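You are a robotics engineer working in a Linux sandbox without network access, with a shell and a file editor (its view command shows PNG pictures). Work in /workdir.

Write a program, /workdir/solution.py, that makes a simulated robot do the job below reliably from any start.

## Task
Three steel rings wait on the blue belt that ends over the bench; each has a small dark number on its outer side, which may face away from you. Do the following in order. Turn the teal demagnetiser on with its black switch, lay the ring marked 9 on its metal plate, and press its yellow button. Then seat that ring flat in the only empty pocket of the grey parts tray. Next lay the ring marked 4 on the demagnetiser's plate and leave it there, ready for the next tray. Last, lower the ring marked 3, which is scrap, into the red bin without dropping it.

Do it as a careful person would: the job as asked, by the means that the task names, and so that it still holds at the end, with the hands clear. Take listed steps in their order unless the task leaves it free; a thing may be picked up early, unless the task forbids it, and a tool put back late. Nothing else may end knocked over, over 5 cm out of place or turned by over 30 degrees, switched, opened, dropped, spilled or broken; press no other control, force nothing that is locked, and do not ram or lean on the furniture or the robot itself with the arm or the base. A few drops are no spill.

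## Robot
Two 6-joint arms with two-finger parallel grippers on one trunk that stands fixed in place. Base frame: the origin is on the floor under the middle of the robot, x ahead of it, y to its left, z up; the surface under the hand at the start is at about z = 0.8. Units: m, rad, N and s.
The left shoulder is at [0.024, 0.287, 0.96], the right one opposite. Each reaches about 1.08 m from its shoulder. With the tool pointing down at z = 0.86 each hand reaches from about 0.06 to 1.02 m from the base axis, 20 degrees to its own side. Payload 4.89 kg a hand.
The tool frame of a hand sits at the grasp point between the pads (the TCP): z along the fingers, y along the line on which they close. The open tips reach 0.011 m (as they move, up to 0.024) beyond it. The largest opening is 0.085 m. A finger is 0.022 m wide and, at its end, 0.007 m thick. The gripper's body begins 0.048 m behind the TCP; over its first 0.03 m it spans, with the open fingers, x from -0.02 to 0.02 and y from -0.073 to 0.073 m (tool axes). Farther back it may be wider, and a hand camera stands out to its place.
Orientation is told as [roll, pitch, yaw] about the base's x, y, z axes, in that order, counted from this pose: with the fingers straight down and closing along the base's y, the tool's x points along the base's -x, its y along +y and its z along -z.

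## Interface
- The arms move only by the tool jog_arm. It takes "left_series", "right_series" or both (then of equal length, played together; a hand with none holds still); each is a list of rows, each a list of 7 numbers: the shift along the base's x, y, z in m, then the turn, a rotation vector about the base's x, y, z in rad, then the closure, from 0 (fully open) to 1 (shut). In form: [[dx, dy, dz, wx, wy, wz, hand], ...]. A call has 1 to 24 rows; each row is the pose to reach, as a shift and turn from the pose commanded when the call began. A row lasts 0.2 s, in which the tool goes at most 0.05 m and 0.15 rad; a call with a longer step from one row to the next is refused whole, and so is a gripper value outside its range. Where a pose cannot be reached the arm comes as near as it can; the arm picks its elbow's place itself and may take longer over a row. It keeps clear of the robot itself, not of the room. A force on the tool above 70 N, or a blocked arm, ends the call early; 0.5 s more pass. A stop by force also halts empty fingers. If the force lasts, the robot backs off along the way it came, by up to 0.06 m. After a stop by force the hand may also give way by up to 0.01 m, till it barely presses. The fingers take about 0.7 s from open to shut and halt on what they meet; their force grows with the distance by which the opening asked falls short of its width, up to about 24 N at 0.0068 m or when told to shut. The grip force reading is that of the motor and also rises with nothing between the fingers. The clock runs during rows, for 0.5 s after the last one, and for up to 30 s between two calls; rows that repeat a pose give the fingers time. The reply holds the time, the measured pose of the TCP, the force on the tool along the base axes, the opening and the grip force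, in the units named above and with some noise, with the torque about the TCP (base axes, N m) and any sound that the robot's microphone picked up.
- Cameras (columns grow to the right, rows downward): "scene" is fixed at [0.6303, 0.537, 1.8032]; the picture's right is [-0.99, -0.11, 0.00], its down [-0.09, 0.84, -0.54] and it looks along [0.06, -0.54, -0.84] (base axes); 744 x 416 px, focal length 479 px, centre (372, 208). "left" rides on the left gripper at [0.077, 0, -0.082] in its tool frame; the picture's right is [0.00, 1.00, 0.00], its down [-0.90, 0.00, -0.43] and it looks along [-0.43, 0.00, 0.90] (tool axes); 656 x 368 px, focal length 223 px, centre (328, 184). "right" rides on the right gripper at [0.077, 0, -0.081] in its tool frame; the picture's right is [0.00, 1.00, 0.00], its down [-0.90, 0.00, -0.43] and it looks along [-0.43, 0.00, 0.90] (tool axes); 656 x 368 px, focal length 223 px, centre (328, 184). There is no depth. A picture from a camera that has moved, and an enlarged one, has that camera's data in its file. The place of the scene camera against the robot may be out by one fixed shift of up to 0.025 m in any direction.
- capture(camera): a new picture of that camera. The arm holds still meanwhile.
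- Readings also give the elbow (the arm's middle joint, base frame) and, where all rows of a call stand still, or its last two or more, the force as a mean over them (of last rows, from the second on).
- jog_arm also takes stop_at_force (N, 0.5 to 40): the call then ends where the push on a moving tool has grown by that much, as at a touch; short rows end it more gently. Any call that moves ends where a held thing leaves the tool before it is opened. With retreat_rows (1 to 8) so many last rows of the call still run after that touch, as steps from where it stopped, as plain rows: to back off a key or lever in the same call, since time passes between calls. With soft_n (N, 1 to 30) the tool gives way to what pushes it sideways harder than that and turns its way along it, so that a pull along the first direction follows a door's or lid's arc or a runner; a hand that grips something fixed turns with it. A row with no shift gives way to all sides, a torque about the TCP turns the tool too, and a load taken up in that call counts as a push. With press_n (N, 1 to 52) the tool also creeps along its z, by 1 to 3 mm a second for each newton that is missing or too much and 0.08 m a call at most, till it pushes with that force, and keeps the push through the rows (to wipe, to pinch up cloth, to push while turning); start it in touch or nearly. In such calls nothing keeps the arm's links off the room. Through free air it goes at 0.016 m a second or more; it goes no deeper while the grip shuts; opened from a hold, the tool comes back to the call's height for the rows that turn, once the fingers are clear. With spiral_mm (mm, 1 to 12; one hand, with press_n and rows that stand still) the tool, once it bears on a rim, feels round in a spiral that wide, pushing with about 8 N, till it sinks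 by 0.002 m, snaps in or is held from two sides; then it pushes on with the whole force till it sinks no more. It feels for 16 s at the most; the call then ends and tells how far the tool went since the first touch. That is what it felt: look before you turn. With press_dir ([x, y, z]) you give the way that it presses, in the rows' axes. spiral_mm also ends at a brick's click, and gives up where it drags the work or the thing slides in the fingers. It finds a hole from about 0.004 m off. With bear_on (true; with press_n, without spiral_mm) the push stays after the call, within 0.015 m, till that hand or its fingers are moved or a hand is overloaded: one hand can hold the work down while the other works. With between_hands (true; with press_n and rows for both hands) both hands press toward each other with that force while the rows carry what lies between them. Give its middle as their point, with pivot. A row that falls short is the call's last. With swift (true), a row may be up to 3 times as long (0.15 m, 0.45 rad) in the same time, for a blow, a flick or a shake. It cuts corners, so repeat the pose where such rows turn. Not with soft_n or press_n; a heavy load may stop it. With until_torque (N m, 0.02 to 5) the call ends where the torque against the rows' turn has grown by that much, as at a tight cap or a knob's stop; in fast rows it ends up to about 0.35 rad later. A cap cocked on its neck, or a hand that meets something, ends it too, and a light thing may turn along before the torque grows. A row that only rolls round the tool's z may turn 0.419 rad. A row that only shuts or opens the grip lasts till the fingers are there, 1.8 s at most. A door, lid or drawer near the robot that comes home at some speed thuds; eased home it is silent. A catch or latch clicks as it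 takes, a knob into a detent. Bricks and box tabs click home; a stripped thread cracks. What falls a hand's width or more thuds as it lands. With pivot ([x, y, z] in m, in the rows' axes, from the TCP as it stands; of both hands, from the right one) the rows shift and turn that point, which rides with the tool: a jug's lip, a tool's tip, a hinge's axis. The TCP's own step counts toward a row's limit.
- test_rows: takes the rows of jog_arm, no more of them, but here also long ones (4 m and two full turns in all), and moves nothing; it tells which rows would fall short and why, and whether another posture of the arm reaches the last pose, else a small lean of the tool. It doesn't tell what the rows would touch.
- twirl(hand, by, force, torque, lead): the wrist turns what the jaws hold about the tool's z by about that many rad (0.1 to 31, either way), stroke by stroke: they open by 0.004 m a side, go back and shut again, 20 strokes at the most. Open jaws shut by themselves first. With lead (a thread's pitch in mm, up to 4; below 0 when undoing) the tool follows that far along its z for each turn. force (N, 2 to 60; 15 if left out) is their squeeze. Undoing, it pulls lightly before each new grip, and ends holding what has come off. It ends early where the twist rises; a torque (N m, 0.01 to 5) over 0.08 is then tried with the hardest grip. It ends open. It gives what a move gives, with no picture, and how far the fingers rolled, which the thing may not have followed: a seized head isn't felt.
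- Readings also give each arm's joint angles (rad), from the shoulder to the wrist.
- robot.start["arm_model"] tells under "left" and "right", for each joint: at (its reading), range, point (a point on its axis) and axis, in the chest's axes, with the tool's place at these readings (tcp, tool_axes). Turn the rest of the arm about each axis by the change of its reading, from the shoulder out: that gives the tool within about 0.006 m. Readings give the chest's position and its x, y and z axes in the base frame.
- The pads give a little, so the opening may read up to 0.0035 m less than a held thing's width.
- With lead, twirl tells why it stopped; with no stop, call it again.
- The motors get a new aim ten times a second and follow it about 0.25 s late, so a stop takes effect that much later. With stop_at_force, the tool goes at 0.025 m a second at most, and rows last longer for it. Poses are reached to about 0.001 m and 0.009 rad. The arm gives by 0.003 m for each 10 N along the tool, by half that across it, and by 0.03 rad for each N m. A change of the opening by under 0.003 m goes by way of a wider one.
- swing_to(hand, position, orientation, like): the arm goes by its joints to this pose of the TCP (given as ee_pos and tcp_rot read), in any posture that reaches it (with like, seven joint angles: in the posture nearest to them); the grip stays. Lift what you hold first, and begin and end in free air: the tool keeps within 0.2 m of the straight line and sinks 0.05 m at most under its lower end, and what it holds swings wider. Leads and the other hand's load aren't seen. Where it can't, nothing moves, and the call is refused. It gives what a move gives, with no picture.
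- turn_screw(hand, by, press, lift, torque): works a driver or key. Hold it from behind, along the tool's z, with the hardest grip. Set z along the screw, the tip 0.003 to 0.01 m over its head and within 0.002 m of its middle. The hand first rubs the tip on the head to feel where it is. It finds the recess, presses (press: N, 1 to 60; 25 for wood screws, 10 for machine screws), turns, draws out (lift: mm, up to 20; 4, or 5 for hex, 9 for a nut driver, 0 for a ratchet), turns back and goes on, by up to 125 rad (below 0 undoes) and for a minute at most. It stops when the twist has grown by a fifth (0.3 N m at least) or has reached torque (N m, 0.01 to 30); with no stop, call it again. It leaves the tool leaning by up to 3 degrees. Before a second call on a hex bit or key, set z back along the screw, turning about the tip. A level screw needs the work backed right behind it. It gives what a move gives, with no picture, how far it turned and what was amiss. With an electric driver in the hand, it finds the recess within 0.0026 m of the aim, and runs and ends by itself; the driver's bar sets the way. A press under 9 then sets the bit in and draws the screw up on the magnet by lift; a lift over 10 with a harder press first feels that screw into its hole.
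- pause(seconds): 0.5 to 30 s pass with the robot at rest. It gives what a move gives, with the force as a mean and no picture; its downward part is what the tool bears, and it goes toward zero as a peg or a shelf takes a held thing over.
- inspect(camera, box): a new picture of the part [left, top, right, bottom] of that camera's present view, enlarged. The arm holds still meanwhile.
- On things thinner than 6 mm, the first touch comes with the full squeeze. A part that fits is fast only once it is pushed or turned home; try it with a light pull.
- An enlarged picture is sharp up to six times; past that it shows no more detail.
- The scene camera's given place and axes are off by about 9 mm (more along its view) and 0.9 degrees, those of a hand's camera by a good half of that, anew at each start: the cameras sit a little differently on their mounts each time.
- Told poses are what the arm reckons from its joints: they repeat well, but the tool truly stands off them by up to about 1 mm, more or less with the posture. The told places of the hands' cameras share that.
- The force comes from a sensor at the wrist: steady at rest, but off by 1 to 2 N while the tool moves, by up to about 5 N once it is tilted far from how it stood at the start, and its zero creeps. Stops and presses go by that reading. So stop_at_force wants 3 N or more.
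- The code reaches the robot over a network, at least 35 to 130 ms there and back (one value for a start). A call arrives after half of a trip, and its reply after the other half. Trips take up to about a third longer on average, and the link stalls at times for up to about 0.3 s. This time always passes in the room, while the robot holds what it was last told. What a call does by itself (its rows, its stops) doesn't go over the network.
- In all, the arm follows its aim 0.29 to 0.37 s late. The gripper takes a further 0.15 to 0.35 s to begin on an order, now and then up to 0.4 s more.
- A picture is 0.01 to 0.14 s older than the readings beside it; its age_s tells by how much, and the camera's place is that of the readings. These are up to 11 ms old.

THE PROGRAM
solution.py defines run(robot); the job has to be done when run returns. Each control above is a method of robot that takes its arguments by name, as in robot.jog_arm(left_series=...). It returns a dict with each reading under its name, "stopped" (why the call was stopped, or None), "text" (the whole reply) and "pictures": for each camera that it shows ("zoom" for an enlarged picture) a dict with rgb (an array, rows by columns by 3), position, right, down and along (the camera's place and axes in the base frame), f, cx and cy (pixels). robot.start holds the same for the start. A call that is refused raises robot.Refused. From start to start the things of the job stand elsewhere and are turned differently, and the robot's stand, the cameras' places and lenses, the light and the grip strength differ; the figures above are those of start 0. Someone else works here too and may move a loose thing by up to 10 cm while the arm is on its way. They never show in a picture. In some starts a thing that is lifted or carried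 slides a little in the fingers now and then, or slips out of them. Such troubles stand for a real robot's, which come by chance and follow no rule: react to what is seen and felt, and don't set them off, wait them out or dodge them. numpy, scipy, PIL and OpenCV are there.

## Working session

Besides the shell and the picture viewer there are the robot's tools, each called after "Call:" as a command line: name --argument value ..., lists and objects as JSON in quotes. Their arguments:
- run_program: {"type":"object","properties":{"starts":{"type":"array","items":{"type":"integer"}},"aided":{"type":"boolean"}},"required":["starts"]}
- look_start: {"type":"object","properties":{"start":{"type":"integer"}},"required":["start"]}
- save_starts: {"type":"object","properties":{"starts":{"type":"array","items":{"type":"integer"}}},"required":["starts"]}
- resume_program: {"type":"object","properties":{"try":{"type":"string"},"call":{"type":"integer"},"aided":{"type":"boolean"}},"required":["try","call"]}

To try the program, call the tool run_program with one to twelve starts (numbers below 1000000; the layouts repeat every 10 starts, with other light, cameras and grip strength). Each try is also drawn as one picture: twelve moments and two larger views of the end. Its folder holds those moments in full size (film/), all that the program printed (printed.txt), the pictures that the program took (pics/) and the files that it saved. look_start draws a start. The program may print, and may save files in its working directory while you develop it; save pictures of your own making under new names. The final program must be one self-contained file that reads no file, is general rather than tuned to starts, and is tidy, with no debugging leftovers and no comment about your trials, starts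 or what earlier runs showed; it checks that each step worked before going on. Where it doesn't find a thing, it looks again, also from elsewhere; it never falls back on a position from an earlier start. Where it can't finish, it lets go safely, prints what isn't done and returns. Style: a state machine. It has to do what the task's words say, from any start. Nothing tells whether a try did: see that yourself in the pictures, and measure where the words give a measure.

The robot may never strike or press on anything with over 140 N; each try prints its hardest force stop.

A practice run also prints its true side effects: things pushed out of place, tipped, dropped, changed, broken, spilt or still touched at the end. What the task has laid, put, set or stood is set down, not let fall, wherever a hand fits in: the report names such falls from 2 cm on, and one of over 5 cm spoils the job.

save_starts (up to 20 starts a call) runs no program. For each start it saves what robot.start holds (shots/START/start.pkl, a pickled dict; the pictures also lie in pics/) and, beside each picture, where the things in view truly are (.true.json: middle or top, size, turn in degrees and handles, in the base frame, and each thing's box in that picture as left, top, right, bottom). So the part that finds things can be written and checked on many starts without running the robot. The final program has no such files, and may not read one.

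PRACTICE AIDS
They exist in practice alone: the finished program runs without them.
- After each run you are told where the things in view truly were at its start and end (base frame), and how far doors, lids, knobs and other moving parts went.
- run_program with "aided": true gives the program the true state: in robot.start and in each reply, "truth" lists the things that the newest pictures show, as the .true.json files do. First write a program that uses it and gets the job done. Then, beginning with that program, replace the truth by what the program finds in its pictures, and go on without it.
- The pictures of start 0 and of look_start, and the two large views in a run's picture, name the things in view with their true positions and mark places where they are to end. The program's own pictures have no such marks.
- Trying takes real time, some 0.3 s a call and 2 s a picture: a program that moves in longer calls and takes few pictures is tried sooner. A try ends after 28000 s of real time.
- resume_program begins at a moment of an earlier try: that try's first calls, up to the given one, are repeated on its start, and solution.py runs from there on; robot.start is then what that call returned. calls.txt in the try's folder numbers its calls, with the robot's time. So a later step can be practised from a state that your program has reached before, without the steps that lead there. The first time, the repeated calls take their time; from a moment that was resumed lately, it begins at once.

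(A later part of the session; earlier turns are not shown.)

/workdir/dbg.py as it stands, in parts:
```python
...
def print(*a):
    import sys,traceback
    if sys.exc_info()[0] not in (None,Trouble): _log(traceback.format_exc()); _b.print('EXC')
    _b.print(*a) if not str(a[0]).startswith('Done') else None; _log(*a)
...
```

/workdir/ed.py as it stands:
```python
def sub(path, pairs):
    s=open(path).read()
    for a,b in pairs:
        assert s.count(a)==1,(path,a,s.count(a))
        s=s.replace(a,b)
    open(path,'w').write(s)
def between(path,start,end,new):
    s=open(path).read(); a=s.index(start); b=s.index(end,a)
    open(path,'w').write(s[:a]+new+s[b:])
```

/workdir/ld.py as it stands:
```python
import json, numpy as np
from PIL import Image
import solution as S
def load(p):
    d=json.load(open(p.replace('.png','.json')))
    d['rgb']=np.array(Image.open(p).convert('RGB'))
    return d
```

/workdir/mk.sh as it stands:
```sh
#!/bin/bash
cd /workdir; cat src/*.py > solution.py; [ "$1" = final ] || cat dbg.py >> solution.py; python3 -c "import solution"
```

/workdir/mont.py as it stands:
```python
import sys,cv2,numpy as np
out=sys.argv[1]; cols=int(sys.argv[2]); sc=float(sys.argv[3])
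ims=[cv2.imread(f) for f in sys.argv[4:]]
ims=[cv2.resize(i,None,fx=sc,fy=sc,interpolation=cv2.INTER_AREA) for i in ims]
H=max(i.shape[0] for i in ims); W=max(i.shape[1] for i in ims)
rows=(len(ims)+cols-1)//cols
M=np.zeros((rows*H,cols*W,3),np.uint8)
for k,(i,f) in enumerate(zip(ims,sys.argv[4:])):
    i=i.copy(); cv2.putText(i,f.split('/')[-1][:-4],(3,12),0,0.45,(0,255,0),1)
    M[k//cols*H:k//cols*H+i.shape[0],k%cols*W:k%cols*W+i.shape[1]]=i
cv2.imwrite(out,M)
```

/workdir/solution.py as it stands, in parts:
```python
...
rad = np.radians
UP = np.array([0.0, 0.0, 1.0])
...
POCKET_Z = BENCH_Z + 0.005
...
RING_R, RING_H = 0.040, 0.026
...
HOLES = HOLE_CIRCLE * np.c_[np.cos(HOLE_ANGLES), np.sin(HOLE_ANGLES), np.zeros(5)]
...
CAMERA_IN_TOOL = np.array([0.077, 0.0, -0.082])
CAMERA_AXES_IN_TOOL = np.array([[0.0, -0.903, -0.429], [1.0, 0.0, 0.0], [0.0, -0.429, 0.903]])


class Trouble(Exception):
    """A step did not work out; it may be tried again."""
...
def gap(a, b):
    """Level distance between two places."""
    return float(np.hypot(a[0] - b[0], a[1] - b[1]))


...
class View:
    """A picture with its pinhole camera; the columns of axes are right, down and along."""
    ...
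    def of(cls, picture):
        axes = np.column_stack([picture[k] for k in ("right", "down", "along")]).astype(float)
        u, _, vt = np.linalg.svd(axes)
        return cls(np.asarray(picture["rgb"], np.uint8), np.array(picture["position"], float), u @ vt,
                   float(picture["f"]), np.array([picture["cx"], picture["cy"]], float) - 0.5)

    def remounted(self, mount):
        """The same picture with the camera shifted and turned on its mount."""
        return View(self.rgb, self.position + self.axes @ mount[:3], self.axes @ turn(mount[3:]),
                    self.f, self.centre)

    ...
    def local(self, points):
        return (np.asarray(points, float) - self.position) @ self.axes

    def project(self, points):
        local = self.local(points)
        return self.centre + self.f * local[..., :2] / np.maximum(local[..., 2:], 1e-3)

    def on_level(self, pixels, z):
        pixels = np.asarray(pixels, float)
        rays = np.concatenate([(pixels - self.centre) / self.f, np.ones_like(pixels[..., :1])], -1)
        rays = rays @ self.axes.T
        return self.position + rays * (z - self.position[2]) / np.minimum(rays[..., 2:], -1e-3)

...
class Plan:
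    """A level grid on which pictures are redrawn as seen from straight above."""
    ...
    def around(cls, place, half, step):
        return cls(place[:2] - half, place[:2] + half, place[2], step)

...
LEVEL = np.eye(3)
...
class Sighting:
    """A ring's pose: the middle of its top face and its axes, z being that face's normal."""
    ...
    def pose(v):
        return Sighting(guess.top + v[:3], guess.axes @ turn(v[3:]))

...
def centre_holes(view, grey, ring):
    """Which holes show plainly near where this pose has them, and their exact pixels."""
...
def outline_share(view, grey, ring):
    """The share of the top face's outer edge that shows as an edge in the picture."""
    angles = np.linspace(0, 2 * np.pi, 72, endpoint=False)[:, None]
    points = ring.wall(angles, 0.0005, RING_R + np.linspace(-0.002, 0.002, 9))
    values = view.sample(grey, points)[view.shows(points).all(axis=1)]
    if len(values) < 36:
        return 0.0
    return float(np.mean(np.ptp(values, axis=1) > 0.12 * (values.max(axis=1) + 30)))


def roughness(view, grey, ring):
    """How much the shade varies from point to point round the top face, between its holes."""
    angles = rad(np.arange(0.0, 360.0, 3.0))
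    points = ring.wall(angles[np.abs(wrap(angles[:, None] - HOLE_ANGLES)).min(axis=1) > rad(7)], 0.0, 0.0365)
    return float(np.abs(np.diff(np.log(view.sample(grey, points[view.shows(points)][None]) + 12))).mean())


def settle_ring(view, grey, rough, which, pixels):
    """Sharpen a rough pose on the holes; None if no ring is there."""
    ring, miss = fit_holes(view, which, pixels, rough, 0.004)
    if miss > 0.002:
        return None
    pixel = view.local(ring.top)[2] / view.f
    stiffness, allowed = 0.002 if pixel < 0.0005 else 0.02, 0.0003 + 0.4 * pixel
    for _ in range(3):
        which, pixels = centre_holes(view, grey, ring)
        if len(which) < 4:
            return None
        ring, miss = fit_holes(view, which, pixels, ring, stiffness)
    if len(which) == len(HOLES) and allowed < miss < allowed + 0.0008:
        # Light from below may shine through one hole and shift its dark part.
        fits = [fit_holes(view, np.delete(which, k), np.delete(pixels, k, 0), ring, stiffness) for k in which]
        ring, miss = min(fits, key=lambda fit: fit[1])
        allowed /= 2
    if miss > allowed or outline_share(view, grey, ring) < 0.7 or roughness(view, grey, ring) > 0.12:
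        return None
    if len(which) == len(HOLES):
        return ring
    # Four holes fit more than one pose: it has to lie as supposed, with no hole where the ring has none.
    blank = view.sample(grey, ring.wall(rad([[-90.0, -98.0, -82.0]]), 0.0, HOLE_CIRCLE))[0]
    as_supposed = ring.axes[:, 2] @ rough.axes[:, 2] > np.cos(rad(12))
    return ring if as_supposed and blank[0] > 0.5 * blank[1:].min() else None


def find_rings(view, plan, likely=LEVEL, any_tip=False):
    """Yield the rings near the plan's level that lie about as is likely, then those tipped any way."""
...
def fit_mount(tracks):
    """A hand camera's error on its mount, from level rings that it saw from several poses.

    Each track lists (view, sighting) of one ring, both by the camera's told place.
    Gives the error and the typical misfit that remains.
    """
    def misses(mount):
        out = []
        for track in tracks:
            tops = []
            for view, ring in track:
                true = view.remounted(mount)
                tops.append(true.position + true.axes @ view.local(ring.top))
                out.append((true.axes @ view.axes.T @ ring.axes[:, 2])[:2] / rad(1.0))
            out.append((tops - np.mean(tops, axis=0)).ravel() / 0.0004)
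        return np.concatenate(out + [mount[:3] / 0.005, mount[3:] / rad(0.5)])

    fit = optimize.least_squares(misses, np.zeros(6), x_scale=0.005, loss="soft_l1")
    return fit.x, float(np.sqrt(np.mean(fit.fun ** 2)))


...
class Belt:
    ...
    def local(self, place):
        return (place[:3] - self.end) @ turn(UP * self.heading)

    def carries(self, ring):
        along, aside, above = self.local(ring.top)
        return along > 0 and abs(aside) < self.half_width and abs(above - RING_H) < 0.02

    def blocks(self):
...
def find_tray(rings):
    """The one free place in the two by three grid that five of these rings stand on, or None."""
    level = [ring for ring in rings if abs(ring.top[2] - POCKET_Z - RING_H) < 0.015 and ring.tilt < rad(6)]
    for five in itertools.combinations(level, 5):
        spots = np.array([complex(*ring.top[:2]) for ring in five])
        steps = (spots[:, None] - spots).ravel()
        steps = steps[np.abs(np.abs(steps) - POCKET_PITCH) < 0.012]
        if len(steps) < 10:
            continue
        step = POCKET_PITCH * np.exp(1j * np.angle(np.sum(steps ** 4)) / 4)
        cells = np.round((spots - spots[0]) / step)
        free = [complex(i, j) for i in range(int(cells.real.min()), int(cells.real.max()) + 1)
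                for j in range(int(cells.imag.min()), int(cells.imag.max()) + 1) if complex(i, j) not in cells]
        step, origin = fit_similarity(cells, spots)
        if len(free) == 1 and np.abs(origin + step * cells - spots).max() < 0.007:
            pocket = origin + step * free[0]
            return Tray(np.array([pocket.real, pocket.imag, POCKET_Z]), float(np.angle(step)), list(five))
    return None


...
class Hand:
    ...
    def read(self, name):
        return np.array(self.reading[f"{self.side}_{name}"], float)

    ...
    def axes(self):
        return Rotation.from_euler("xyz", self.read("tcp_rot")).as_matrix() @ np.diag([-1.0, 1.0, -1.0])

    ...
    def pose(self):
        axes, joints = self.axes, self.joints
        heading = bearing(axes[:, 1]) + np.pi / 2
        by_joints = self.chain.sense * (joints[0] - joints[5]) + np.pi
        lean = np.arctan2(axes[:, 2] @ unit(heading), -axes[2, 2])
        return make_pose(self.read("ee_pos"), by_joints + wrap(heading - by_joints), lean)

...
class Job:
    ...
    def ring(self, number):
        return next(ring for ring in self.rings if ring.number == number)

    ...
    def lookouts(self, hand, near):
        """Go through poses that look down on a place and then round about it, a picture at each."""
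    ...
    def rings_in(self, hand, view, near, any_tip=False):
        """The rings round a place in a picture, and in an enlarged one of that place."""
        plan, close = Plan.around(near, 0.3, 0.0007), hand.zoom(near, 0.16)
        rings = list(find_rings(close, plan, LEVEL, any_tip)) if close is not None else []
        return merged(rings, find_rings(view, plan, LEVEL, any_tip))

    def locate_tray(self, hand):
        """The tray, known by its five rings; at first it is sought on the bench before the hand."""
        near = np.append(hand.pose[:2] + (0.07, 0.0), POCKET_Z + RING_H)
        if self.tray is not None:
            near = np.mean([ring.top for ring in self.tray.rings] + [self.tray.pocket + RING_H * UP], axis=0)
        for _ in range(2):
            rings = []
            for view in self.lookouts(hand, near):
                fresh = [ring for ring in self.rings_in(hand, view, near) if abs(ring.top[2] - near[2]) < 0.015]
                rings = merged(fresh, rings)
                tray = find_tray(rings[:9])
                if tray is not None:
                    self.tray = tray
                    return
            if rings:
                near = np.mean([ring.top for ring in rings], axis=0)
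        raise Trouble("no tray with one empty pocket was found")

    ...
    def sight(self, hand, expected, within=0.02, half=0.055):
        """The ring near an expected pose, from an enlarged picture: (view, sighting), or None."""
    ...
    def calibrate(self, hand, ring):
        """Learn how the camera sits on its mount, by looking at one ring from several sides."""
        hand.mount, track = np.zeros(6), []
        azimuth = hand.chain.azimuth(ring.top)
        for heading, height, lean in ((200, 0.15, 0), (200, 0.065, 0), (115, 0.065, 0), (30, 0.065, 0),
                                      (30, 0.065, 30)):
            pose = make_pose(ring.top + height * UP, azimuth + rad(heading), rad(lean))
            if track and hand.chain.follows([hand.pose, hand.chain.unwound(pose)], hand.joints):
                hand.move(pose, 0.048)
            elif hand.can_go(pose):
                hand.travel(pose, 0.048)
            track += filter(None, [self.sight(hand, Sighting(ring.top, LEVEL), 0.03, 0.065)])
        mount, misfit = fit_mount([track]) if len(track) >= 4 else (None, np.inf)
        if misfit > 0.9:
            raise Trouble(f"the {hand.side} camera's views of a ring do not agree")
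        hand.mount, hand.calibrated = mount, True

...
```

View /workdir/runs/021_start542232/film.png

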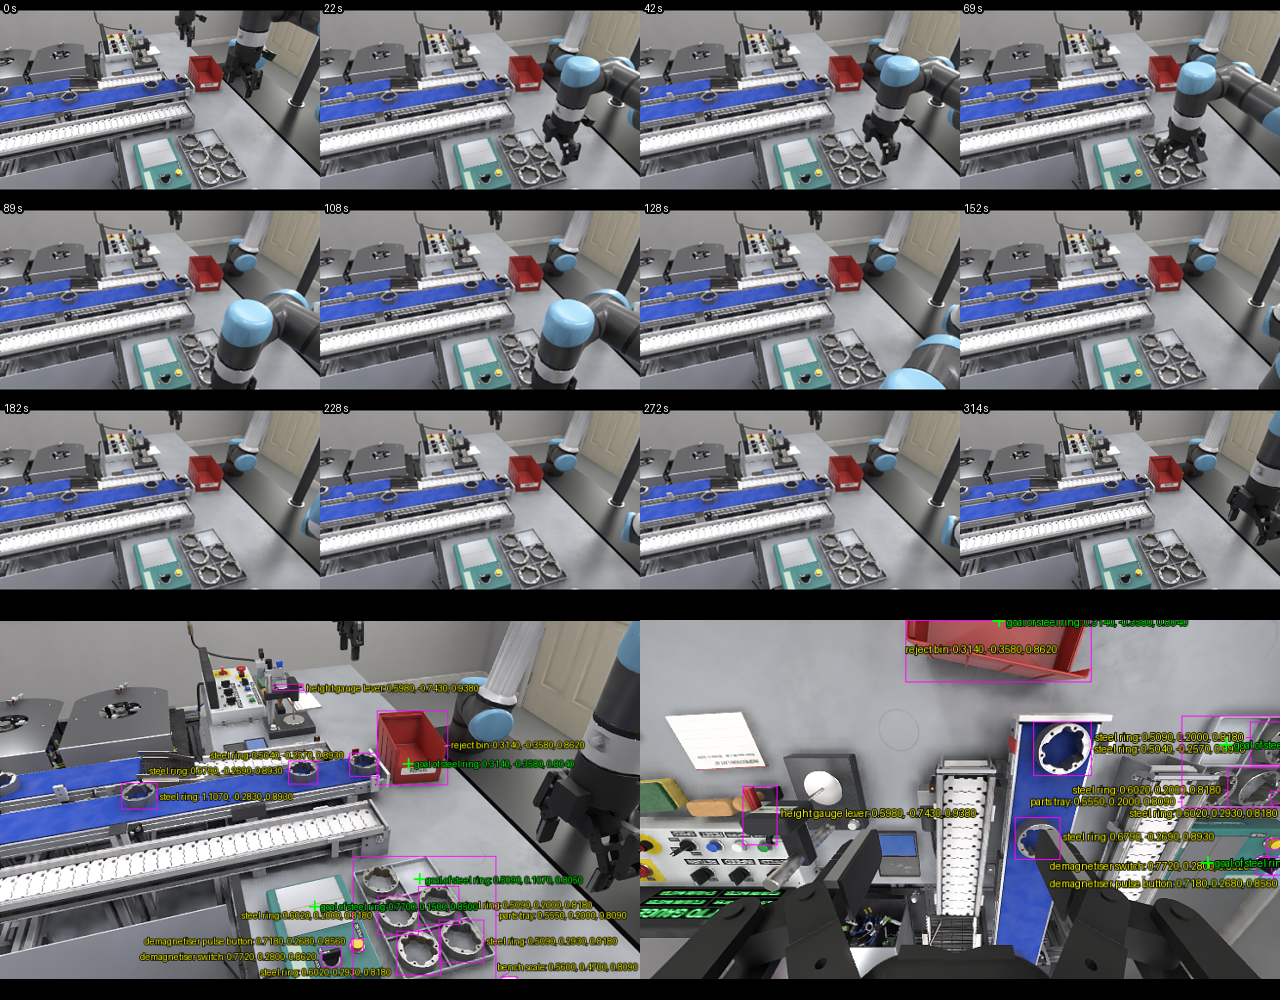

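```bash
cd /workdir && cat > an20.py <<'E'
import sys, glob, numpy as np
import solution as S
from ld import load
d='runs/021_start542232'
for p in sorted(glob.glob(d+'/pics/*_zoom.png')+glob.glob(d+'/pics/*_left.png'))[1:12]:
    v=S.View.of(load(p))
    rs=list(S.find_rings(v,S.Plan.around(np.array([0.55,0.2,0.831]),0.3,0.0007)))
    print(p.split('/')[-1],'cam',np.round(v.position,2),v.rgb.shape,int(v.f))
    for r in rs: print('    ',np.round(r.top,3),'tilt %.1f'%np.degrees(r.tilt))
E
OMP_NUM_THREADS=1 python3 an20.py; P=runs/021_start542232/pics; python3 mont.py v/m1.png 2 0.9 $P/003_left.png $P/004_zoom.png
```

```text
003_left.png cam [0.5  0.23 1.11] (368, 656, 3) 222
     [0.504 0.207 0.852] tilt 0.2
     [0.504 0.299 0.852] tilt 0.9
     [0.597 0.207 0.852] tilt 0.3
     [0.597 0.114 0.852] tilt 0.4
     [0.597 0.299 0.852] tilt 0.6
004_zoom.png cam [0.5  0.23 1.11] (368, 656, 3) 332
     [0.597 0.207 0.852] tilt 0.6
     [0.504 0.3   0.851] tilt 1.2
     [0.597 0.114 0.852] tilt 0.3
     [0.597 0.3   0.852] tilt 0.6
     [0.504 0.207 0.851] tilt 2.2
007_left.png cam [0.58 0.31 1.11] (368, 656, 3) 222
     [0.608 0.297 0.852] tilt 0.1
     [0.516 0.204 0.852] tilt 0.2
     [0.608 0.112 0.853] tilt 0.1
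     [0.608 0.204 0.852] tilt 0.8
     [0.515 0.297 0.852] tilt 0.5
008_zoom.png cam [0.58 0.31 1.11] (368, 656, 3) 332
     [0.608 0.297 0.852] tilt 0.2
     [0.516 0.204 0.852] tilt 0.3
     [0.608 0.204 0.852] tilt 0.6
     [0.516 0.297 0.852] tilt 0.4
010_left.png cam [0.37 0.22 1.11] (368, 656, 3) 222
     [0.504 0.299 0.853] tilt 0.3
     [0.596 0.206 0.854] tilt 0.2
     [0.504 0.206 0.853] tilt 0.1
     [0.597 0.299 0.853] tilt 0.1
     [0.596 0.114 0.854] tilt 0.3
011_zoom.png cam [0.37 0.22 1.11] (368, 656, 3) 460
     [0.504 0.299 0.853] tilt 0.2
     [0.597 0.206 0.853] tilt 0.4
     [0.597 0.299 0.853] tilt 0.3
     [0.504 0.206 0.852] tilt 0.4
     [0.597 0.114 0.853] tilt 0.4
014_left.png cam [0.63 0.23 1.11] (368, 656, 3) 222
     [0.598 0.114 0.851] tilt 0.2
     [0.598 0.3   0.849] tilt 2.4
     [0.598 0.206 0.852] tilt 1.7
015_zoom.png cam [0.63 0.23 1.11] (368, 656, 3) 474
     [0.598 0.299 0.852] tilt 0.3
     [0.598 0.206 0.852] tilt 0.3
     [0.598 0.114 0.852] tilt 0.2
017_left.png cam [0.5  0.1  1.11] (368, 656, 3) 222
     [0.597 0.299 0.852] tilt 0.3
     [0.505 0.206 0.852] tilt 0.6
     [0.597 0.206 0.853] tilt 0.3
     [0.597 0.113 0.852] tilt 0.5
     [0.505 0.299 0.851] tilt 0.2
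018_zoom.png cam [0.5  0.1  1.11] (368, 656, 3) 333
     [0.504 0.299 0.852] tilt 0.2
     [0.597 0.299 0.852] tilt 0.2
     [0.504 0.206 0.852] tilt 0.5
     [0.597 0.113 0.852] tilt 0.7
     [0.597 0.206 0.852] tilt 0.2
021_left.png cam [0.5  0.36 1.11] (368, 656, 3) 222
     [0.597 0.3   0.852] tilt 0.2
     [0.505 0.207 0.851] tilt 0.4
     [0.505 0.3   0.851] tilt 0.6
     [0.598 0.114 0.851] tilt 0.0
     [0.597 0.207 0.852] tilt 0.1
```

View /workdir/v/m1.png

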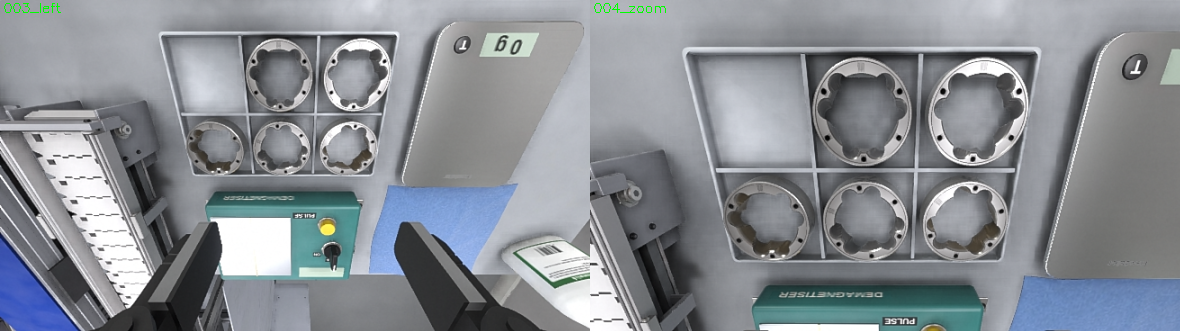

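```bash
cd /workdir && cat > an21.py <<'E'
import sys, glob, numpy as np, pickle
from multiprocessing import Pool
import solution as S
from ld import load
def one(d):
    # calibration zooms: the first five zooms in a row of each hand that hold a single centred ring
    ps=sorted(glob.glob(d+'/pics/*_zoom.png'))[:22]
    tr={'left':[], 'right':[]}
    for p in ps:
        v=S.View.of(load(p))
        side='left' if v.position[1]>-0.05 else 'right'
        z=0.831 if side=='left' else 0.906
        if v.f<480 or len(tr[side])>=5: continue
        c=v.on_level(v.size/2.0,z)
        rs=[r for r in S.find_rings(v,S.Plan.around(c,0.09,0.0007)) if S.gap(r.top,c)<0.045]
        if rs and (not tr[side] or S.gap(rs[0].top,tr[side][0][1].top)<0.045):
            v.rgb=v.rgb[:,:,:0]; tr[side].append((v,rs[0]))
    return d,tr
if __name__=='__main__':
    ds=[d for d in sorted(glob.glob('runs/0[12]*_start*')) if d[5:8] in ('010','014','020','021') and '542232' not in d]
    with Pool(4) as P: out=P.map(one,ds)
    pickle.dump(out,open('tracks.pkl','wb'))
    M=[]
    for d,tr in out:
        for side,t in tr.items():
            if len(t)<5: print(d,side,len(t)); continue
            m,mis=S.fit_mount([t]); z=0.831 if side=='left' else 0.906
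            v,r=t[1]; w=v.remounted(m); top=w.position+w.axes@v.local(r.top)
            M.append([*(m[:3]*1000),*np.degrees(m[3:]),mis,(t[0][1].top[2]-z)*1000,(top[2]-z)*1000,max(np.linalg.norm(q.top-t[0][1].top) for _,q in t)*1000])
            if '364454' in d or abs(M[-1][7])>11: print(d,side,np.round(M[-1],1))
    M=np.array(M); np.set_printoptions(suppress=True,precision=2,linewidth=150)
    print(len(M),'\nstd',M.std(0),'\nmean',M.mean(0),'\nmax',np.abs(M).max(0)); print('corr',np.polyfit(M[:,7],M[:,8],1))
E
OMP_NUM_THREADS=1 python3 an21.py; ls runs/021_start364454/pics | grep png | tr '\n' ' ' | cut -c380-900
```

```text
runs/010_start0 left 4
runs/010_start20 left 4
runs/010_start21 right [ -0.1  -4.1  -1.7   0.1  -0.2  -0.    0.4 -13.8 -14.   10.1]
runs/010_start22 right 4
runs/010_start27 right [ -1.6  -4.   -1.6   0.2   0.   -0.    0.3 -12.1 -12.8  10.4]
runs/014_start1030 left 4
runs/014_start104569 left 4
runs/014_start2741 right [ 3.7  5.5  1.8  0.1 -0.3  0.1  0.3 12.2 12.7 11.9]
runs/014_start7486 left 4
runs/020_start251988 right 4
runs/020_start3100 left 4
runs/020_start362099 left 4
runs/021_start364454 left [1.6 0.8 5.7 0.3 0.3 0.1 0.4 6.4 0.9 7.1]
runs/021_start364454 right 4
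runs/021_start720010 left 4
runs/021_start819909 left 4
runs/021_start897787 right 4
77 
std [3.03 3.57 3.41 0.27 0.27 0.22 0.08 5.44 4.67 4.51] 
mean [ 0.2  -0.05 -0.05 -0.03  0.04  0.03  0.37  0.55  0.34  9.45] 
max [ 8.16 10.08 10.02  0.64  0.88  0.71  0.52 13.81 13.98 21.39]
corr [ 0.69 -0.04]
.png 072_zoom.png 074_zoom.png 077_zoom.png 079_zoom.png 083_right.png 085_right.png 086_zoom.png 087_zoom.png 088_zoom.png 089_zoom.png 092_right.png 093_zoom.png 094_zoom.png 095_zoom.png 096_scene.png 098_right.png 101_zoom.png 102_zoom.png 104_zoom.png 105_zoom.png 108_zoom.png 113_zoom.png 116_zoom.png 120_zoom.png 123_zoom.png 128_zoom.png 129_zoom.png 142_right.png 143_zoom.png 144_zoom.png 150_zoom.png 153_zoom.png 157_zoom.png 160_zoom.png 164_zoom.png 165_zoom.png 183_right.png 184_zoom.png 185_zoom.png 19
```

```bash
cd /workdir && cat dbg.py | head -40; head -c 900 runs/010_start21/trace.txt; echo; grep -h -i "mount" runs/01[04]_*/trace.txt | head -5
```

```text
# ======== development tracing (not part of the final program)
import time as _time, functools as _ft
import builtins as _b
def _log(*a):
    with open('trace.txt','a') as f: _b.print(*a,file=f)
def print(*a):
    import sys,traceback
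    if sys.exc_info()[0] not in (None,Trouble): _log(traceback.format_exc()); _b.print('EXC')
    _b.print(*a) if not str(a[0]).startswith('Done') else None; _log(*a)
_same=same_figures
def same_figures(a,b):
    _log('   . figures',round(float(cv2.matchTemplate(a, b[4:-4, 4:-4], cv2.TM_CCOEFF_NORMED).max()),2)); cv2.imwrite('figures.png',np.clip(np.hstack([a,b])*400,0,255).astype(np.uint8)); return _same(a,b)
def _trace():
    def wrapm(cls,name,show):
        f=getattr(cls,name)
        @_ft.wraps(f)
        def g(self,*a,**k):
            t=_time.process_time(); r=f(self,*a,**k)
            try: m=show(self,a,k,r)
            except Exception as e: m='dbg err %r'%e
            if m: _log('   .',name,m,'cpu %.1f'%(_time.process_time()-t) if _time.process_time()-t>1 else '')
            return r
        setattr(cls,name,g)
    P=lambda p:'[%.4f %.4f %.4f | %.0f %.1f]'%(*p[:3],np.degrees(p[3]),np.degrees(p[4]))
    S=lambda s:'(%.4f %.4f %.4f y%.0f t%.1f)'%(*s.top,np.degrees(s.yaw),np.degrees(s.tilt))
    wrapm(Hand,'jog',lambda s,a,k,r:'%s t=%.0f %s F%s M%s op %.4f %s %s %s'%(s.side[0],s.reading['clock'],P(s.pose),s.read('ft_force'),s.read('moment'),s.read('opening'),k or '',(r or '').replace('the commanded pose now','').replace('the force on the tool changed by as much as was asked','touch')[:70],[l for l in s.reading['text'].split('\n') if 'sound' in l or 'heard' in l] or '') if (k or r or s.closure>0) else None)
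    wrapm(Hand,'set_opening',lambda s,a,k,r:'%s t=%.0f %s -> %.4f grip %.1f F%s'%(s.side[0],s.reading['clock'],a,s.read('opening'),s.read('grasp_force'),s.read('ft_force')))
    wrapm(Job,'sight',lambda s,a,k,r:S(r[1]) if r else 'None at %s'%a[1].top.round(3))
    wrapm(Job,'calibrate',lambda s,a,k,r:'%s %s'%((a[0].mount[:3]*1000).round(1),np.degrees(a[0].mount[3:]).round(2)))
    wrapm(Job,'locate_tray',lambda s,a,k,r:'%s %.1f'%(s.tray.pocket.round(4),np.degrees(s.tray.heading)))
    wrapm(Job,'locate_bin',lambda s,a,k,r:'%s %.1f'%(s.bin.foot.round(4),np.degrees(s.bin.heading)))
    wrapm(Job,'locate_demagnetiser',lambda s,a,k,r:str([v.round(4) for v in vars(s.demagnetiser).values()]))
    wrapm(Job,'locate_belt_rings',lambda s,a,k,r:'%s %s'%(s.belt.end.round(3),[S(x.seen) for x in s.rings]))
    wrapm(Job,'read_switch',lambda s,a,k,r:'%s %.0f'%(s.demagnetiser.switch.round(4),np.degrees(r)))
    wrapm(Job,'read_from_here',lambda s,a,k,r:'%s %s'%(P(s.right.pose),[([int(100*v) for v in x.likeness.values()],int(x.searched.sum())) for x in s.rings]))
    wrapm(Job,'plan',lambda s,a,k,r:'%s %s pick %.0f lean %.0f drop %.0f'%(a[1].name,r.hand.side,np.degrees(r.pick_heading),np.degrees(r.lean),np.degrees(r.seat_heading)) if r else a[1].name+' None')
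    wrapm(Job,'holding_pose',lambda s,a,k,r:P(r))
    wrapm(Job,'best_reading_pose',lambda s,a,k,r:None if r is not None else 'None')
   . locate_tray [0.5583 0.0584 0.805 ] -0.2 
   . sight (0.6510 0.1514 0.8330 y-22 t0.4) 
   . sight (0.6506 0.1513 0.8323 y-22 t0.5) 
   . sight (0.6529 0.1499 0.8320 y-22 t0.4) 
   . sight (0.6525 0.1476 0.8322 y-22 t0.4) 
   . sight (0.6518 0.1476 0.8323 y-22 t0.5) 
   . calibrate [-1.9  0.6  0.8] [ 0.18 -0.   -0.07] 
   . locate_tray [0.5588 0.057  0.805 ] -0.1 
   . locate_demagnetiser [array([0.8195, 0.1005, 0.85  ]), array([0.7679, 0.2164, 0.847 ]), array([0.8209, 0.2294, 0.847 ])] 
   . read_switch [0.8219 0.2292 0.847 ] -1 
   . set_opening l t=39 (0.028,) -> 0.0280 grip 0.1 F[-0.2  0.4  0. ] 
   . jog l t=42 [0.8223 0.2291 0.8862 | 179 -0.1] F[-0.3  0.1  0.2] M[-0.02 -0.05  0.01] op 0.0280 {'stop_at_force': 5}   
   . set_opening l t=43 (0.0,) -> 0.0088 grip 42.5 F[0.1 0.3 0.7] 
   . jog l t=46 [0.8223 0.2290 0.8861 | 147 0.0] F[0.4 0.3 0.2] M[-0.27 -0.47  0.03] op 0.0088 {'un
   . jog l t=57 [0.8213 0.3298 0.8857 | 119 -0.2] F[-0.4 -0.4  0.4] M[ 0.04 -0.06  0.39] op 0.0097 {'until_torque': 0.6} stopped in row 10 (left hand): the torque grew by the amount asked; th ['heard: click'] 
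   . jog l t=47 [0.8222 0.3304 0.8856 | 120 0.2] F[-0.1  0.2  0.7] M[0.01 0.03 0.16] op 0.0092 {'until_torque': 0.6} stopped in row 10 (left hand): the torque grew by the amount asked; th ['heard: click'] 
   . jog l t=49 [0.8221 0.2289 0.8861 | 120 -0.1] F[-0.8 -0.5 -0.1] M[ 0.   -0.01  0.24] op 0.0092 {'until_torque': 0.6} stopped in row 10 (left hand): the torque grew by the amount asked; th ['heard: click'] 
   . jog l t=54 [0.7721 0.2797 0.8861 | 120 0.2] F[ 1.2  0.5 -1.1] M[-0.15 -0.02  0.29] op 0.0092 {'until_torque': 0.6} stopped in row 10 (left hand): the torque grew by the amount asked; th ['heard: click'] 
   . jog l t=56 [0.8215 0.2298 0.8859 | 120 0.1] F[-0.3  0.7  0.4] M[-0.06  0.01  0.13] op 0.0092 {'until_torque': 0.6} stopped in row 10 (left hand): the torque grew by the amount asked; th ['heard: click'] 
```

```bash
cd /workdir && P=runs/021_start364454/pics; python3 mont.py v/m1.png 3 0.6 $P/083_right.png $P/085_right.png $P/086_zoom.png $P/120_zoom.png $P/123_zoom.png $P/128_zoom.png $P/160_zoom.png $P/164_zoom.png $P/165_zoom.png
```

```text
(no output)
```

View /workdir/v/m1.png

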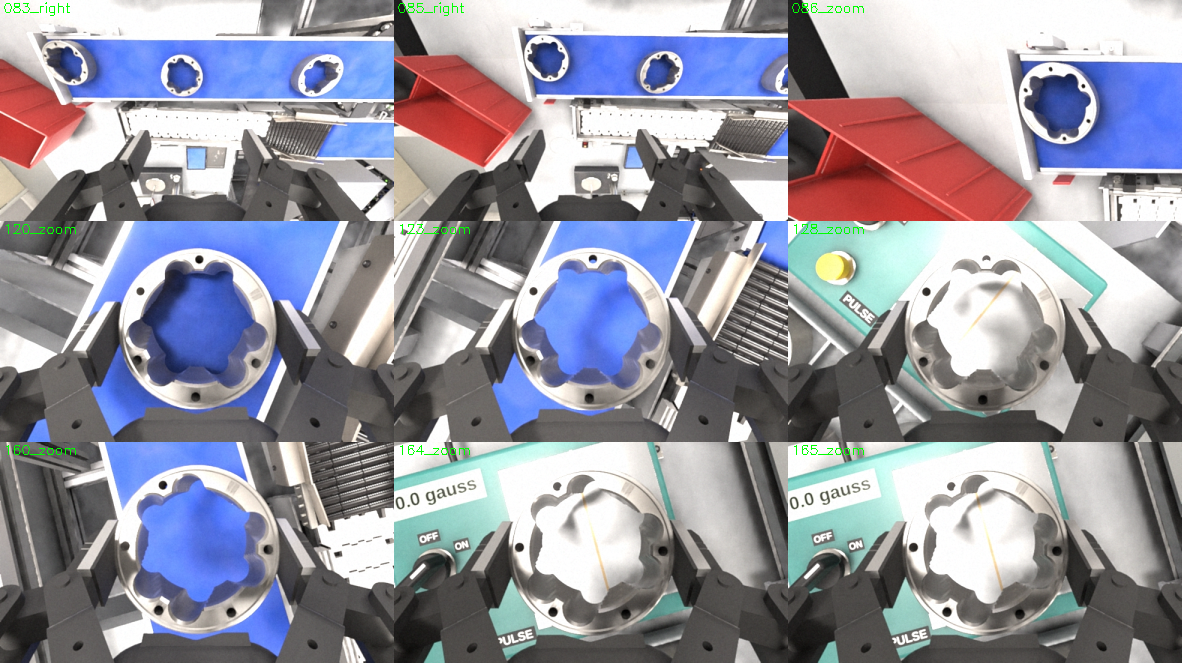

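```bash
cd /workdir && grep -h "\. calibrate" runs/*/trace.txt | sed 's/.*calibrate//; s/cpu.*//; s/[][]/ /g' | sort -u > mounts.txt; python3 -c "
import numpy as np
M=np.loadtxt('mounts.txt'); np.set_printoptions(suppress=True,precision=2); print(len(M),M.std(0),np.abs(M).max(0)); print(np.sort(M[:,2]))"
cat > an22.py <<'E'
import sys, glob, numpy as np
import solution as S
from ld import load
o,r_=S.outline_share,S.roughness
def o2(v,g,r):
    x=o(v,g,r); print('      outline %.2f rough %.3f'%(x,r_(v,g,r)),np.round(r.top,3),'holes',len(S.centre_holes(v,g,r)[0])); return x
S.outline_share=o2
d='runs/021_start364454/pics/'
for n in ['123','128','129','160','164','165']:
    v=S.View.of(load(d+n+'_zoom.png'))
    c=v.position+v.axes[:,2]*0.115
    print(n,np.round(c,3)); rs=list(S.find_rings(v,S.Plan.around(c,0.065,0.0007),S.LEVEL,True)); print('   ->',len(rs))
E
OMP_NUM_THREADS=1 python3 an22.py 2>&1 | head -40; cat an12.py | head -50
```

```text
134 [3.11 3.28 6.05 0.26 0.24 0.13] [ 8.2   7.8  14.4   0.76  0.81  0.42]
[-14.4 -12.5 -10.  -10.   -9.4  -9.4  -9.2  -9.1  -8.5  -7.6  -7.   -6.6
  -6.6  -6.   -5.4  -5.1  -4.7  -4.7  -4.4  -4.2  -4.1  -4.1  -4.   -3.6
  -3.5  -3.4  -3.2  -3.2  -3.1  -2.9  -2.9  -2.8  -2.8  -2.7  -2.6  -2.5
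  -2.5  -2.5  -2.4  -1.5  -1.2  -1.1  -0.9  -0.8  -0.8  -0.8  -0.6  -0.6
  -0.2  -0.1   0.3   0.4   0.4   0.4   0.4   0.5   0.6   0.8   1.    1.3
   1.5   1.6   1.8   1.8   2.    2.1   2.1   2.3   2.5   2.6   2.8   2.8
   2.8   3.7   4.4   4.4   4.5   5.2   5.3   5.3   5.4   5.4   5.4   5.5
   5.5   5.5   5.6   5.6   5.7   5.7   5.7   5.8   5.8   5.8   5.8   5.9
   5.9   6.    6.    6.    6.1   6.2   6.3   6.4   6.5   7.5   7.6   7.6
   7.9   7.9   8.4   8.4   8.5   8.6   8.6   8.7   8.7   8.8   8.8   8.8
   9.    9.    9.1   9.3  10.1  10.6  11.5  11.7  11.8  11.9  12.3  12.6
  13.7  14.1]
123 [ 1.08  -0.298  0.969]
      outline 0.97 rough 0.064 [ 1.054 -0.31   0.972] holes 5
   -> 1
128 [0.845 0.121 0.913]
      outline 0.61 rough 0.050 [0.823 0.103 0.917] holes 5
      outline 0.65 rough 0.048 [0.823 0.103 0.917] holes 4
      outline 0.61 rough 0.050 [0.823 0.103 0.917] holes 4
      outline 0.62 rough 0.050 [0.823 0.103 0.918] holes 4
      outline 0.61 rough 0.061 [0.823 0.103 0.917] holes 4
      outline 0.61 rough 0.048 [0.823 0.103 0.918] holes 4
      outline 0.61 rough 0.050 [0.823 0.103 0.917] holes 5
      outline 0.62 rough 0.055 [0.823 0.102 0.92 ] holes 4
   -> 0
129 [0.845 0.121 0.913]
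      outline 0.61 rough 0.049 [0.823 0.103 0.918] holes 5
      outline 0.65 rough 0.046 [0.823 0.103 0.917] holes 4
      outline 0.61 rough 0.049 [0.823 0.103 0.918] holes 4
      outline 0.62 rough 0.049 [0.823 0.103 0.918] holes 4
      outline 0.61 rough 0.061 [0.823 0.103 0.918] holes 4
      outline 0.61 rough 0.049 [0.823 0.103 0.918] holes 4
      outline 0.61 rough 0.049 [0.823 0.103 0.918] holes 5
      outline 0.62 rough 0.058 [0.823 0.102 0.92 ] holes 4
   -> 0
160 [ 1.08  -0.322  0.969]
      outline 0.97 rough 0.060 [ 1.053 -0.314  0.974] holes 5
   -> 1
164 [0.851 0.091 0.912]
      outline 0.68 rough 0.072 [0.825 0.098 0.917] holes 5
      outline 0.69 rough 0.068 [0.825 0.098 0.917] holes 4
      outline 0.74 rough 0.103 [0.825 0.098 0.916] holes 4
      outline 0.69 rough 0.070 [0.825 0.098 0.917] holes 4
      outline 0.69 rough 0.084 [0.825 0.098 0.917] holes 4
      outline 0.68 rough 0.089 [0.825 0.098 0.917] holes 4
      outline 0.68 rough 0.072 [0.825 0.098 0.917] holes 5
   -> 0
165 [0.851 0.091 0.912]
      outline 0.69 rough 0.072 [0.825 0.098 0.917] holes 5
      outline 0.69 rough 0.069 [0.825 0.098 0.917] holes 4
      outline 0.74 rough 0.099 [0.825 0.098 0.916] holes 4
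      outline 0.69 rough 0.072 [0.825 0.098 0.917] holes 4
import glob,sys,pickle,numpy as np
import solution as S, old010 as O
from ld import load
from multiprocessing import Pool
def work(f):
    d=load(f); v=S.View.of(d); vo=O.View.of(d)
    c=v.on_level(v.size/2,0.866)
    half=0.3 if 'zoom' not in f else min(0.3,0.7*np.hypot(*v.size)*np.linalg.norm(c-v.position)/v.f)
    old=[r.top for r in O.find_rings(vo,O.Plan.around(c,half,0.0007))]
    new=[r.top for r in S.find_rings(v,S.Plan.around(c,half,0.0007))]
    tip=[(r.top,np.degrees(r.tilt)) for r in S.find_rings(v,S.Plan.around(c,half,0.0007),S.LEVEL,True)]
    return f,old,new,tip
fs=[f for s in sys.argv[1:] for f in sorted(glob.glob(f'runs/010_start{s}/pics/*.png')) if 'scene' not in f]
res=Pool(2).map(work,fs,4)
no=nn=0;dm=[]
for f,old,new,tip in res:
    no+=len(old);nn+=len(new)
    for o in old:
        d=min([np.linalg.norm(o-n) for n in new]+[9])
        if d>0.01: print('lost',f,o.round(3))
        else: dm.append(d)
    for t,a in tip:
        if min([np.linalg.norm(t-n) for n in old]+[9])>0.01: print('extra',f[5:],t.round(3),round(a))
print(len(fs),no,nn,np.percentile(dm,[50,90,99,100]))
```

```bash
cd /workdir && cat > e21.py <<'E'
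from ed import sub
import glob
def anywhere(pairs):
    for old,new in pairs:
        fs=[f for f in sorted(glob.glob('src/*.py')) if old in open(f).read()]
        assert len(fs)==1,(old,fs)
        sub(fs[0],[(old,new)])
anywhere([
("""CAMERA_AXES_IN_TOOL = np.array([[0.0, -0.903, -0.429], [1.0, 0.0, 0.0], [0.0, -0.429, 0.903]])
""","""CAMERA_AXES_IN_TOOL = np.array([[0.0, -0.903, -0.429], [1.0, 0.0, 0.0], [0.0, -0.429, 0.903]])
MOUNT_SPREAD = np.array([0.005, 0.005, 0.012, *rad([0.5, 0.5, 0.5])])
UNCALIBRATED_ERROR = 0.042
"""),
('''    """The share of the top face's outer edge that shows as an edge in the picture."""
''','''    """The share of the top face's outer edge that shows as an edge, where no glare washes it out."""
'''),
("""    if len(values) < 36:
        return 0.0
    return float(np.mean(np.ptp(values, axis=1) > 0.12 * (values.max(axis=1) + 30)))
""","""    edges = np.count_nonzero(np.ptp(values, axis=1) > 0.12 * (values.max(axis=1) + 30))
    glare = np.count_nonzero(values.min(axis=1) > 221)
    return edges / max(len(values) - glare, 24) if len(values) >= 36 else 0.0
"""),
("""    if miss > allowed or outline_share(view, grey, ring) < 0.7 or roughness(view, grey, ring) > 0.12:
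        return None
    if len(which) == len(HOLES):
        return ring
""","""    outline = outline_share(view, grey, ring)
    if miss > allowed or outline < 0.55 or roughness(view, grey, ring) > 0.12:
        return None
    if len(which) == len(HOLES):
        return ring
"""),
("""    return ring if as_supposed and blank[0] > 0.5 * blank[1:].min() else None
""","""    return ring if as_supposed and outline > 0.7 and blank[0] > 0.5 * blank[1:].min() else None
"""),
("""        return np.concatenate(out + [mount[:3] / 0.005, mount[3:] / rad(0.5)])
""","""        return np.concatenate(out + [mount / MOUNT_SPREAD])
"""),
("""    return fit.x, float(np.sqrt(np.mean(fit.fun ** 2)))
""","""    return fit.x, float(np.sqrt(np.mean(fit.fun[:-6] ** 2)))
"""),
("""and abs(above - RING_H) < 0.02
""","""and abs(above - RING_H) < UNCALIBRATED_ERROR
"""),
("""    level = [ring for ring in rings if abs(ring.top[2] - POCKET_Z - RING_H) < 0.015 and ring.tilt < rad(6)]
    for five in itertools.combinations(level, 5):
""","""    for five in itertools.combinations([ring for ring in rings if ring.tilt < rad(6)], 5):
"""),
('''        """The tray, known by its five rings; at first it is sought on the bench before the hand."""
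        near = np.append(hand.pose[:2] + (0.07, 0.0), POCKET_Z + RING_H)
        if self.tray is not None:
            near = np.mean([ring.top for ring in self.tray.rings] + [self.tray.pocket + RING_H * UP], axis=0)
        for _ in range(2):
            rings = []
            for view in self.lookouts(hand, near):
                fresh = [ring for ring in self.rings_in(hand, view, near) if abs(ring.top[2] - near[2]) < 0.015]
''','''        """The tray, known by its five rings; at first it is sought just ahead of the left hand's start."""
        places = [np.add(self.robot.start["left_ee_pos"], (0.07, 0.0, 0.0))]
        if self.tray is not None:
            places = [ring.top for ring in self.tray.rings] + [self.tray.pocket]
        slack = 0.015 if hand.calibrated else UNCALIBRATED_ERROR
        for _ in range(2):
            near, rings = np.append(np.mean(places, axis=0)[:2], POCKET_Z + RING_H), []
            for view in self.lookouts(hand, near):
                fresh = [ring for ring in self.rings_in(hand, view, near) if abs(ring.top[2] - near[2]) < slack]
'''),
("""            if rings:
                near = np.mean([ring.top for ring in rings], axis=0)
""","""            places = [ring.top for ring in rings] or places
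"""),
("""            track += filter(None, [self.sight(hand, Sighting(ring.top, LEVEL), 0.03, 0.065)])
""","""            last = track[-1][1] if track else ring
            track += filter(None, [self.sight(hand, Sighting(last.top, LEVEL), UNCALIBRATED_ERROR, 0.072)])
"""),
])
E
python3 e21.py && ./mk.sh final && awk 'length>116' solution.py | wc -l
cat > an23.py <<'E'
import glob,numpy as np
from PIL import Image
R=[]
for d in sorted(glob.glob('runs/0*_start*')):
    for side in ('left','right'):
        fs=sorted(glob.glob(f'{d}/pics/*_{side}.png'))
        if len(fs)>1 and d[5:8] in ('010','014','020','021'):
            a=np.array(Image.open(fs[1]).convert('RGB')).astype(float)[:200]; g=a.mean(2)
            R.append((np.median(g),np.mean(g>235),d[5:],side))
R.sort()
for r in R[:5]+R[-7:]: print('%.0f %.2f %s %s'%r)
print(len(R),np.percentile([r[0] for r in R],[10,50,90]))
E
python3 an23.py
```

```text
0
140 0.00 014_start812347 left
140 0.03 010_start22 left
143 0.00 021_start453343 left
143 0.01 010_start20 left
147 0.00 010_start27 left
199 0.05 010_start26 left
199 0.05 020_start3100 right
202 0.05 010_start0 right
202 0.04 020_start28655 right
203 0.04 021_start275565 right
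219 0.21 010_start24 right
253 0.70 021_start364454 right
91 [154.33333333 173.66666667 192.        ]
```

```bash
cd /workdir && cp solution_021.py old021.py && nproc && cat > an24.py <<'E'
import glob,sys,numpy as np,collections
import solution as S, old021 as O
from ld import load
from PIL import Image
from multiprocessing import Pool
TARGETS=[None,110,255,290]
def level(d,side):
    fs=sorted(glob.glob(f'{d}/pics/*_{side}.png'))
    return np.median(np.array(Image.open(fs[1]).convert('RGB')).astype(float)[:200].mean(2))
def gained(p,g):
    q=dict(p); q['rgb']=np.clip(p['rgb']*g+np.random.default_rng(0).normal(0,1.5*(g<1),p['rgb'].shape),0,255).astype(np.uint8); return q
def rings(M,p):
    v=M.View.of(p); c=v.on_level(v.size/2,0.866)
    half=0.3 if v.f<240 else min(0.3,0.7*np.hypot(*v.size)*np.linalg.norm(c-v.position)/v.f)
    return list(M.find_rings(v,M.Plan.around(c,half,0.0007),M.LEVEL,v.f>300))
def work(job):
    f,lv=job; p=load(f); out=[]
    ref=rings(O,p)
    for t in TARGETS:
        q=p if t is None else gained(p,t/lv)
        for name,M in (('old',O),('new',S)):
            got=ref if (t is None and M is O) else rings(M,q)
            v=S.View.of(p)
            central=[r for r in ref if np.linalg.norm(v.project(r.top)-v.centre)<0.9*v.f or v.f>300]
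            lost=[r.top for r in central if min([np.linalg.norm(r.top-g.top) for g in got]+[9])>0.004]
            extra=[(g.top,g.tilt) for g in got if min([np.linalg.norm(r.top-g.top) for r in ref]+[9])>0.004]
            out.append((t,name,'zoom' if 'zoom' in f else 'whole',len(central),lost,extra))
    return f,out
if __name__=='__main__':
    jobs=[]
    for d in sys.argv[1:]:
        d='runs/'+d; lv=(level(d,'left'),level(d,'right'))
        last=0
        for f in sorted(glob.glob(d+'/pics/*.png')):
            if 'scene' in f or '/000_' in f: continue
            p=load(f); g=p['rgb']
            import json
            side=json.load(open(f[:-4]+'.json')).get('camera')
            s=0 if ('left' in f or side=='left') else 1 if ('right' in f or side=='right') else int(p['position'][1]<-0.05)
            jobs.append((f,lv[s]))
    res=Pool(4).map(work,jobs,2)
    T=collections.defaultdict(lambda:[0,0,0])
    for f,out in res:
        for t,name,kind,n,lost,extra in out:
            a=T[(str(t),kind,name)]; a[0]+=n; a[1]+=len(lost); a[2]+=len(extra)
            if name=='new':
                for e,tilt in extra:
                    if not(min(abs(e[2]-z) for z in (.831,.876,.906,.83))<0.02 and tilt<0.1): print('odd extra',t,f[5:],e.round(3),round(np.degrees(tilt)))
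                if kind=='zoom' and t!=290:
                    for l in lost: print('lost',t,f[5:],l.round(3))
    for k in sorted(T): print(k,T[k])
E
python3 -c "
import json;print(json.load(open('runs/020_start3100/pics/004_zoom.json')).keys())"; time OMP_NUM_THREADS=1 python3 an24.py 020_start3100 020_start6433 2>&1 | tail -50
```

```text
2
odd extra 255 020_start3100/pics/067_right.png [ 0.659 -0.401  0.813] 9
odd extra 255 020_start3100/pics/067_right.png [ 0.82  -0.397  0.837] 13
odd extra 290 020_start3100/pics/067_right.png [ 0.82  -0.397  0.837] 13
odd extra 255 020_start3100/pics/114_left.png [ 0.749 -0.017  0.87 ] 7
odd extra None 020_start3100/pics/147_zoom.png [0.903 0.002 0.871] 6
odd extra 255 020_start3100/pics/147_zoom.png [0.903 0.002 0.871] 6
odd extra 290 020_start3100/pics/147_zoom.png [ 0.904 -0.006  0.868] 16
odd extra None 020_start3100/pics/201_zoom.png [ 0.761 -0.352  0.823] 7
odd extra 255 020_start3100/pics/219_left.png [0.828 0.024 0.907] 13
odd extra 255 020_start6433/pics/004_zoom.png [ 0.685 -0.102  0.846] 28
odd extra 290 020_start6433/pics/004_zoom.png [ 0.685 -0.102  0.846] 28
odd extra None 020_start6433/pics/023_zoom.png [ 0.702 -0.132  0.831] 7
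odd extra 290 020_start6433/pics/023_zoom.png [ 0.678 -0.077  0.859] 32
odd extra None 020_start6433/pics/026_left.png [ 0.908 -0.11   0.849] 6
odd extra 255 020_start6433/pics/076_zoom.png [ 0.709 -0.446  0.846] 8
odd extra 255 020_start6433/pics/076_zoom.png [ 0.698 -0.05   0.864] 30
odd extra 290 020_start6433/pics/076_zoom.png [ 0.672 -0.104  0.889] 8
odd extra 290 020_start6433/pics/076_zoom.png [ 0.675 -0.433  0.892] 35
odd extra 290 020_start6433/pics/076_zoom.png [ 0.649 -0.414  0.871] 41
odd extra 255 020_start6433/pics/095_zoom.png [ 0.929 -0.479  0.84 ] 33
odd extra 290 020_start6433/pics/095_zoom.png [ 0.929 -0.479  0.84 ] 34
odd extra 290 020_start6433/pics/095_zoom.png [ 0.754 -0.458  0.842] 22
odd extra None 020_start6433/pics/112_left.png [ 0.719 -0.115  0.864] 6
odd extra 255 020_start6433/pics/112_left.png [ 0.719 -0.115  0.864] 6
odd extra 255 020_start6433/pics/131_left.png [ 0.841 -0.107  0.865] 6
odd extra 255 020_start6433/pics/131_left.png [ 0.875 -0.1    0.847] 12
odd extra 290 020_start6433/pics/131_left.png [ 0.841 -0.107  0.865] 6
odd extra None 020_start6433/pics/145_zoom.png [ 0.913 -0.118  0.848] 20
odd extra 255 020_start6433/pics/174_zoom.png [ 0.732 -0.464  0.857] 38
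odd extra None 020_start6433/pics/218_left.png [ 0.807 -0.112  0.867] 6
odd extra 255 020_start6433/pics/218_left.png [ 0.724 -0.073  0.902] 9
odd extra 255 020_start6433/pics/218_left.png [ 0.808 -0.097  0.861] 7
odd extra 255 020_start6433/pics/218_left.png [ 0.778 -0.113  0.865] 7
odd extra 290 020_start6433/pics/218_left.png [ 0.808 -0.098  0.86 ] 7
('110', 'whole', 'new') [43, 0, 1]
('110', 'whole', 'old') [43, 0, 0]
('110', 'zoom', 'new') [61, 0, 0]
('110', 'zoom', 'old') [61, 0, 0]
('255', 'whole', 'new') [43, 0, 47]
('255', 'whole', 'old') [43, 6, 0]
('255', 'zoom', 'new') [61, 0, 14]
('255', 'zoom', 'old') [61, 0, 0]
('290', 'whole', 'new') [43, 1, 36]
('290', 'whole', 'old') [43, 8, 0]
('290', 'zoom', 'new') [61, 0, 13]
('290', 'zoom', 'old') [61, 0, 0]
('None', 'whole', 'new') [43, 0, 57]
('None', 'whole', 'old') [43, 0, 0]
('None', 'zoom', 'new') [61, 0, 7]
('None', 'zoom', 'old') [61, 0, 0]Traceback (most recent call last):
  File "<string>", line 2, in <module>
    import json;print(json.load(open('runs/020_start3100/pics/004_zoom.json')).keys())
                                ~~~~^^^^^^^^^^^^^^^^^^^^^^^^^^^^^^^^^^^^^^^^^
FileNotFoundError: [Errno 2] No such file or directory: 'runs/020_start3100/pics/004_zoom.json'

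real	2m9.461s
user	3m36.735s
sys	0m9.563s
```

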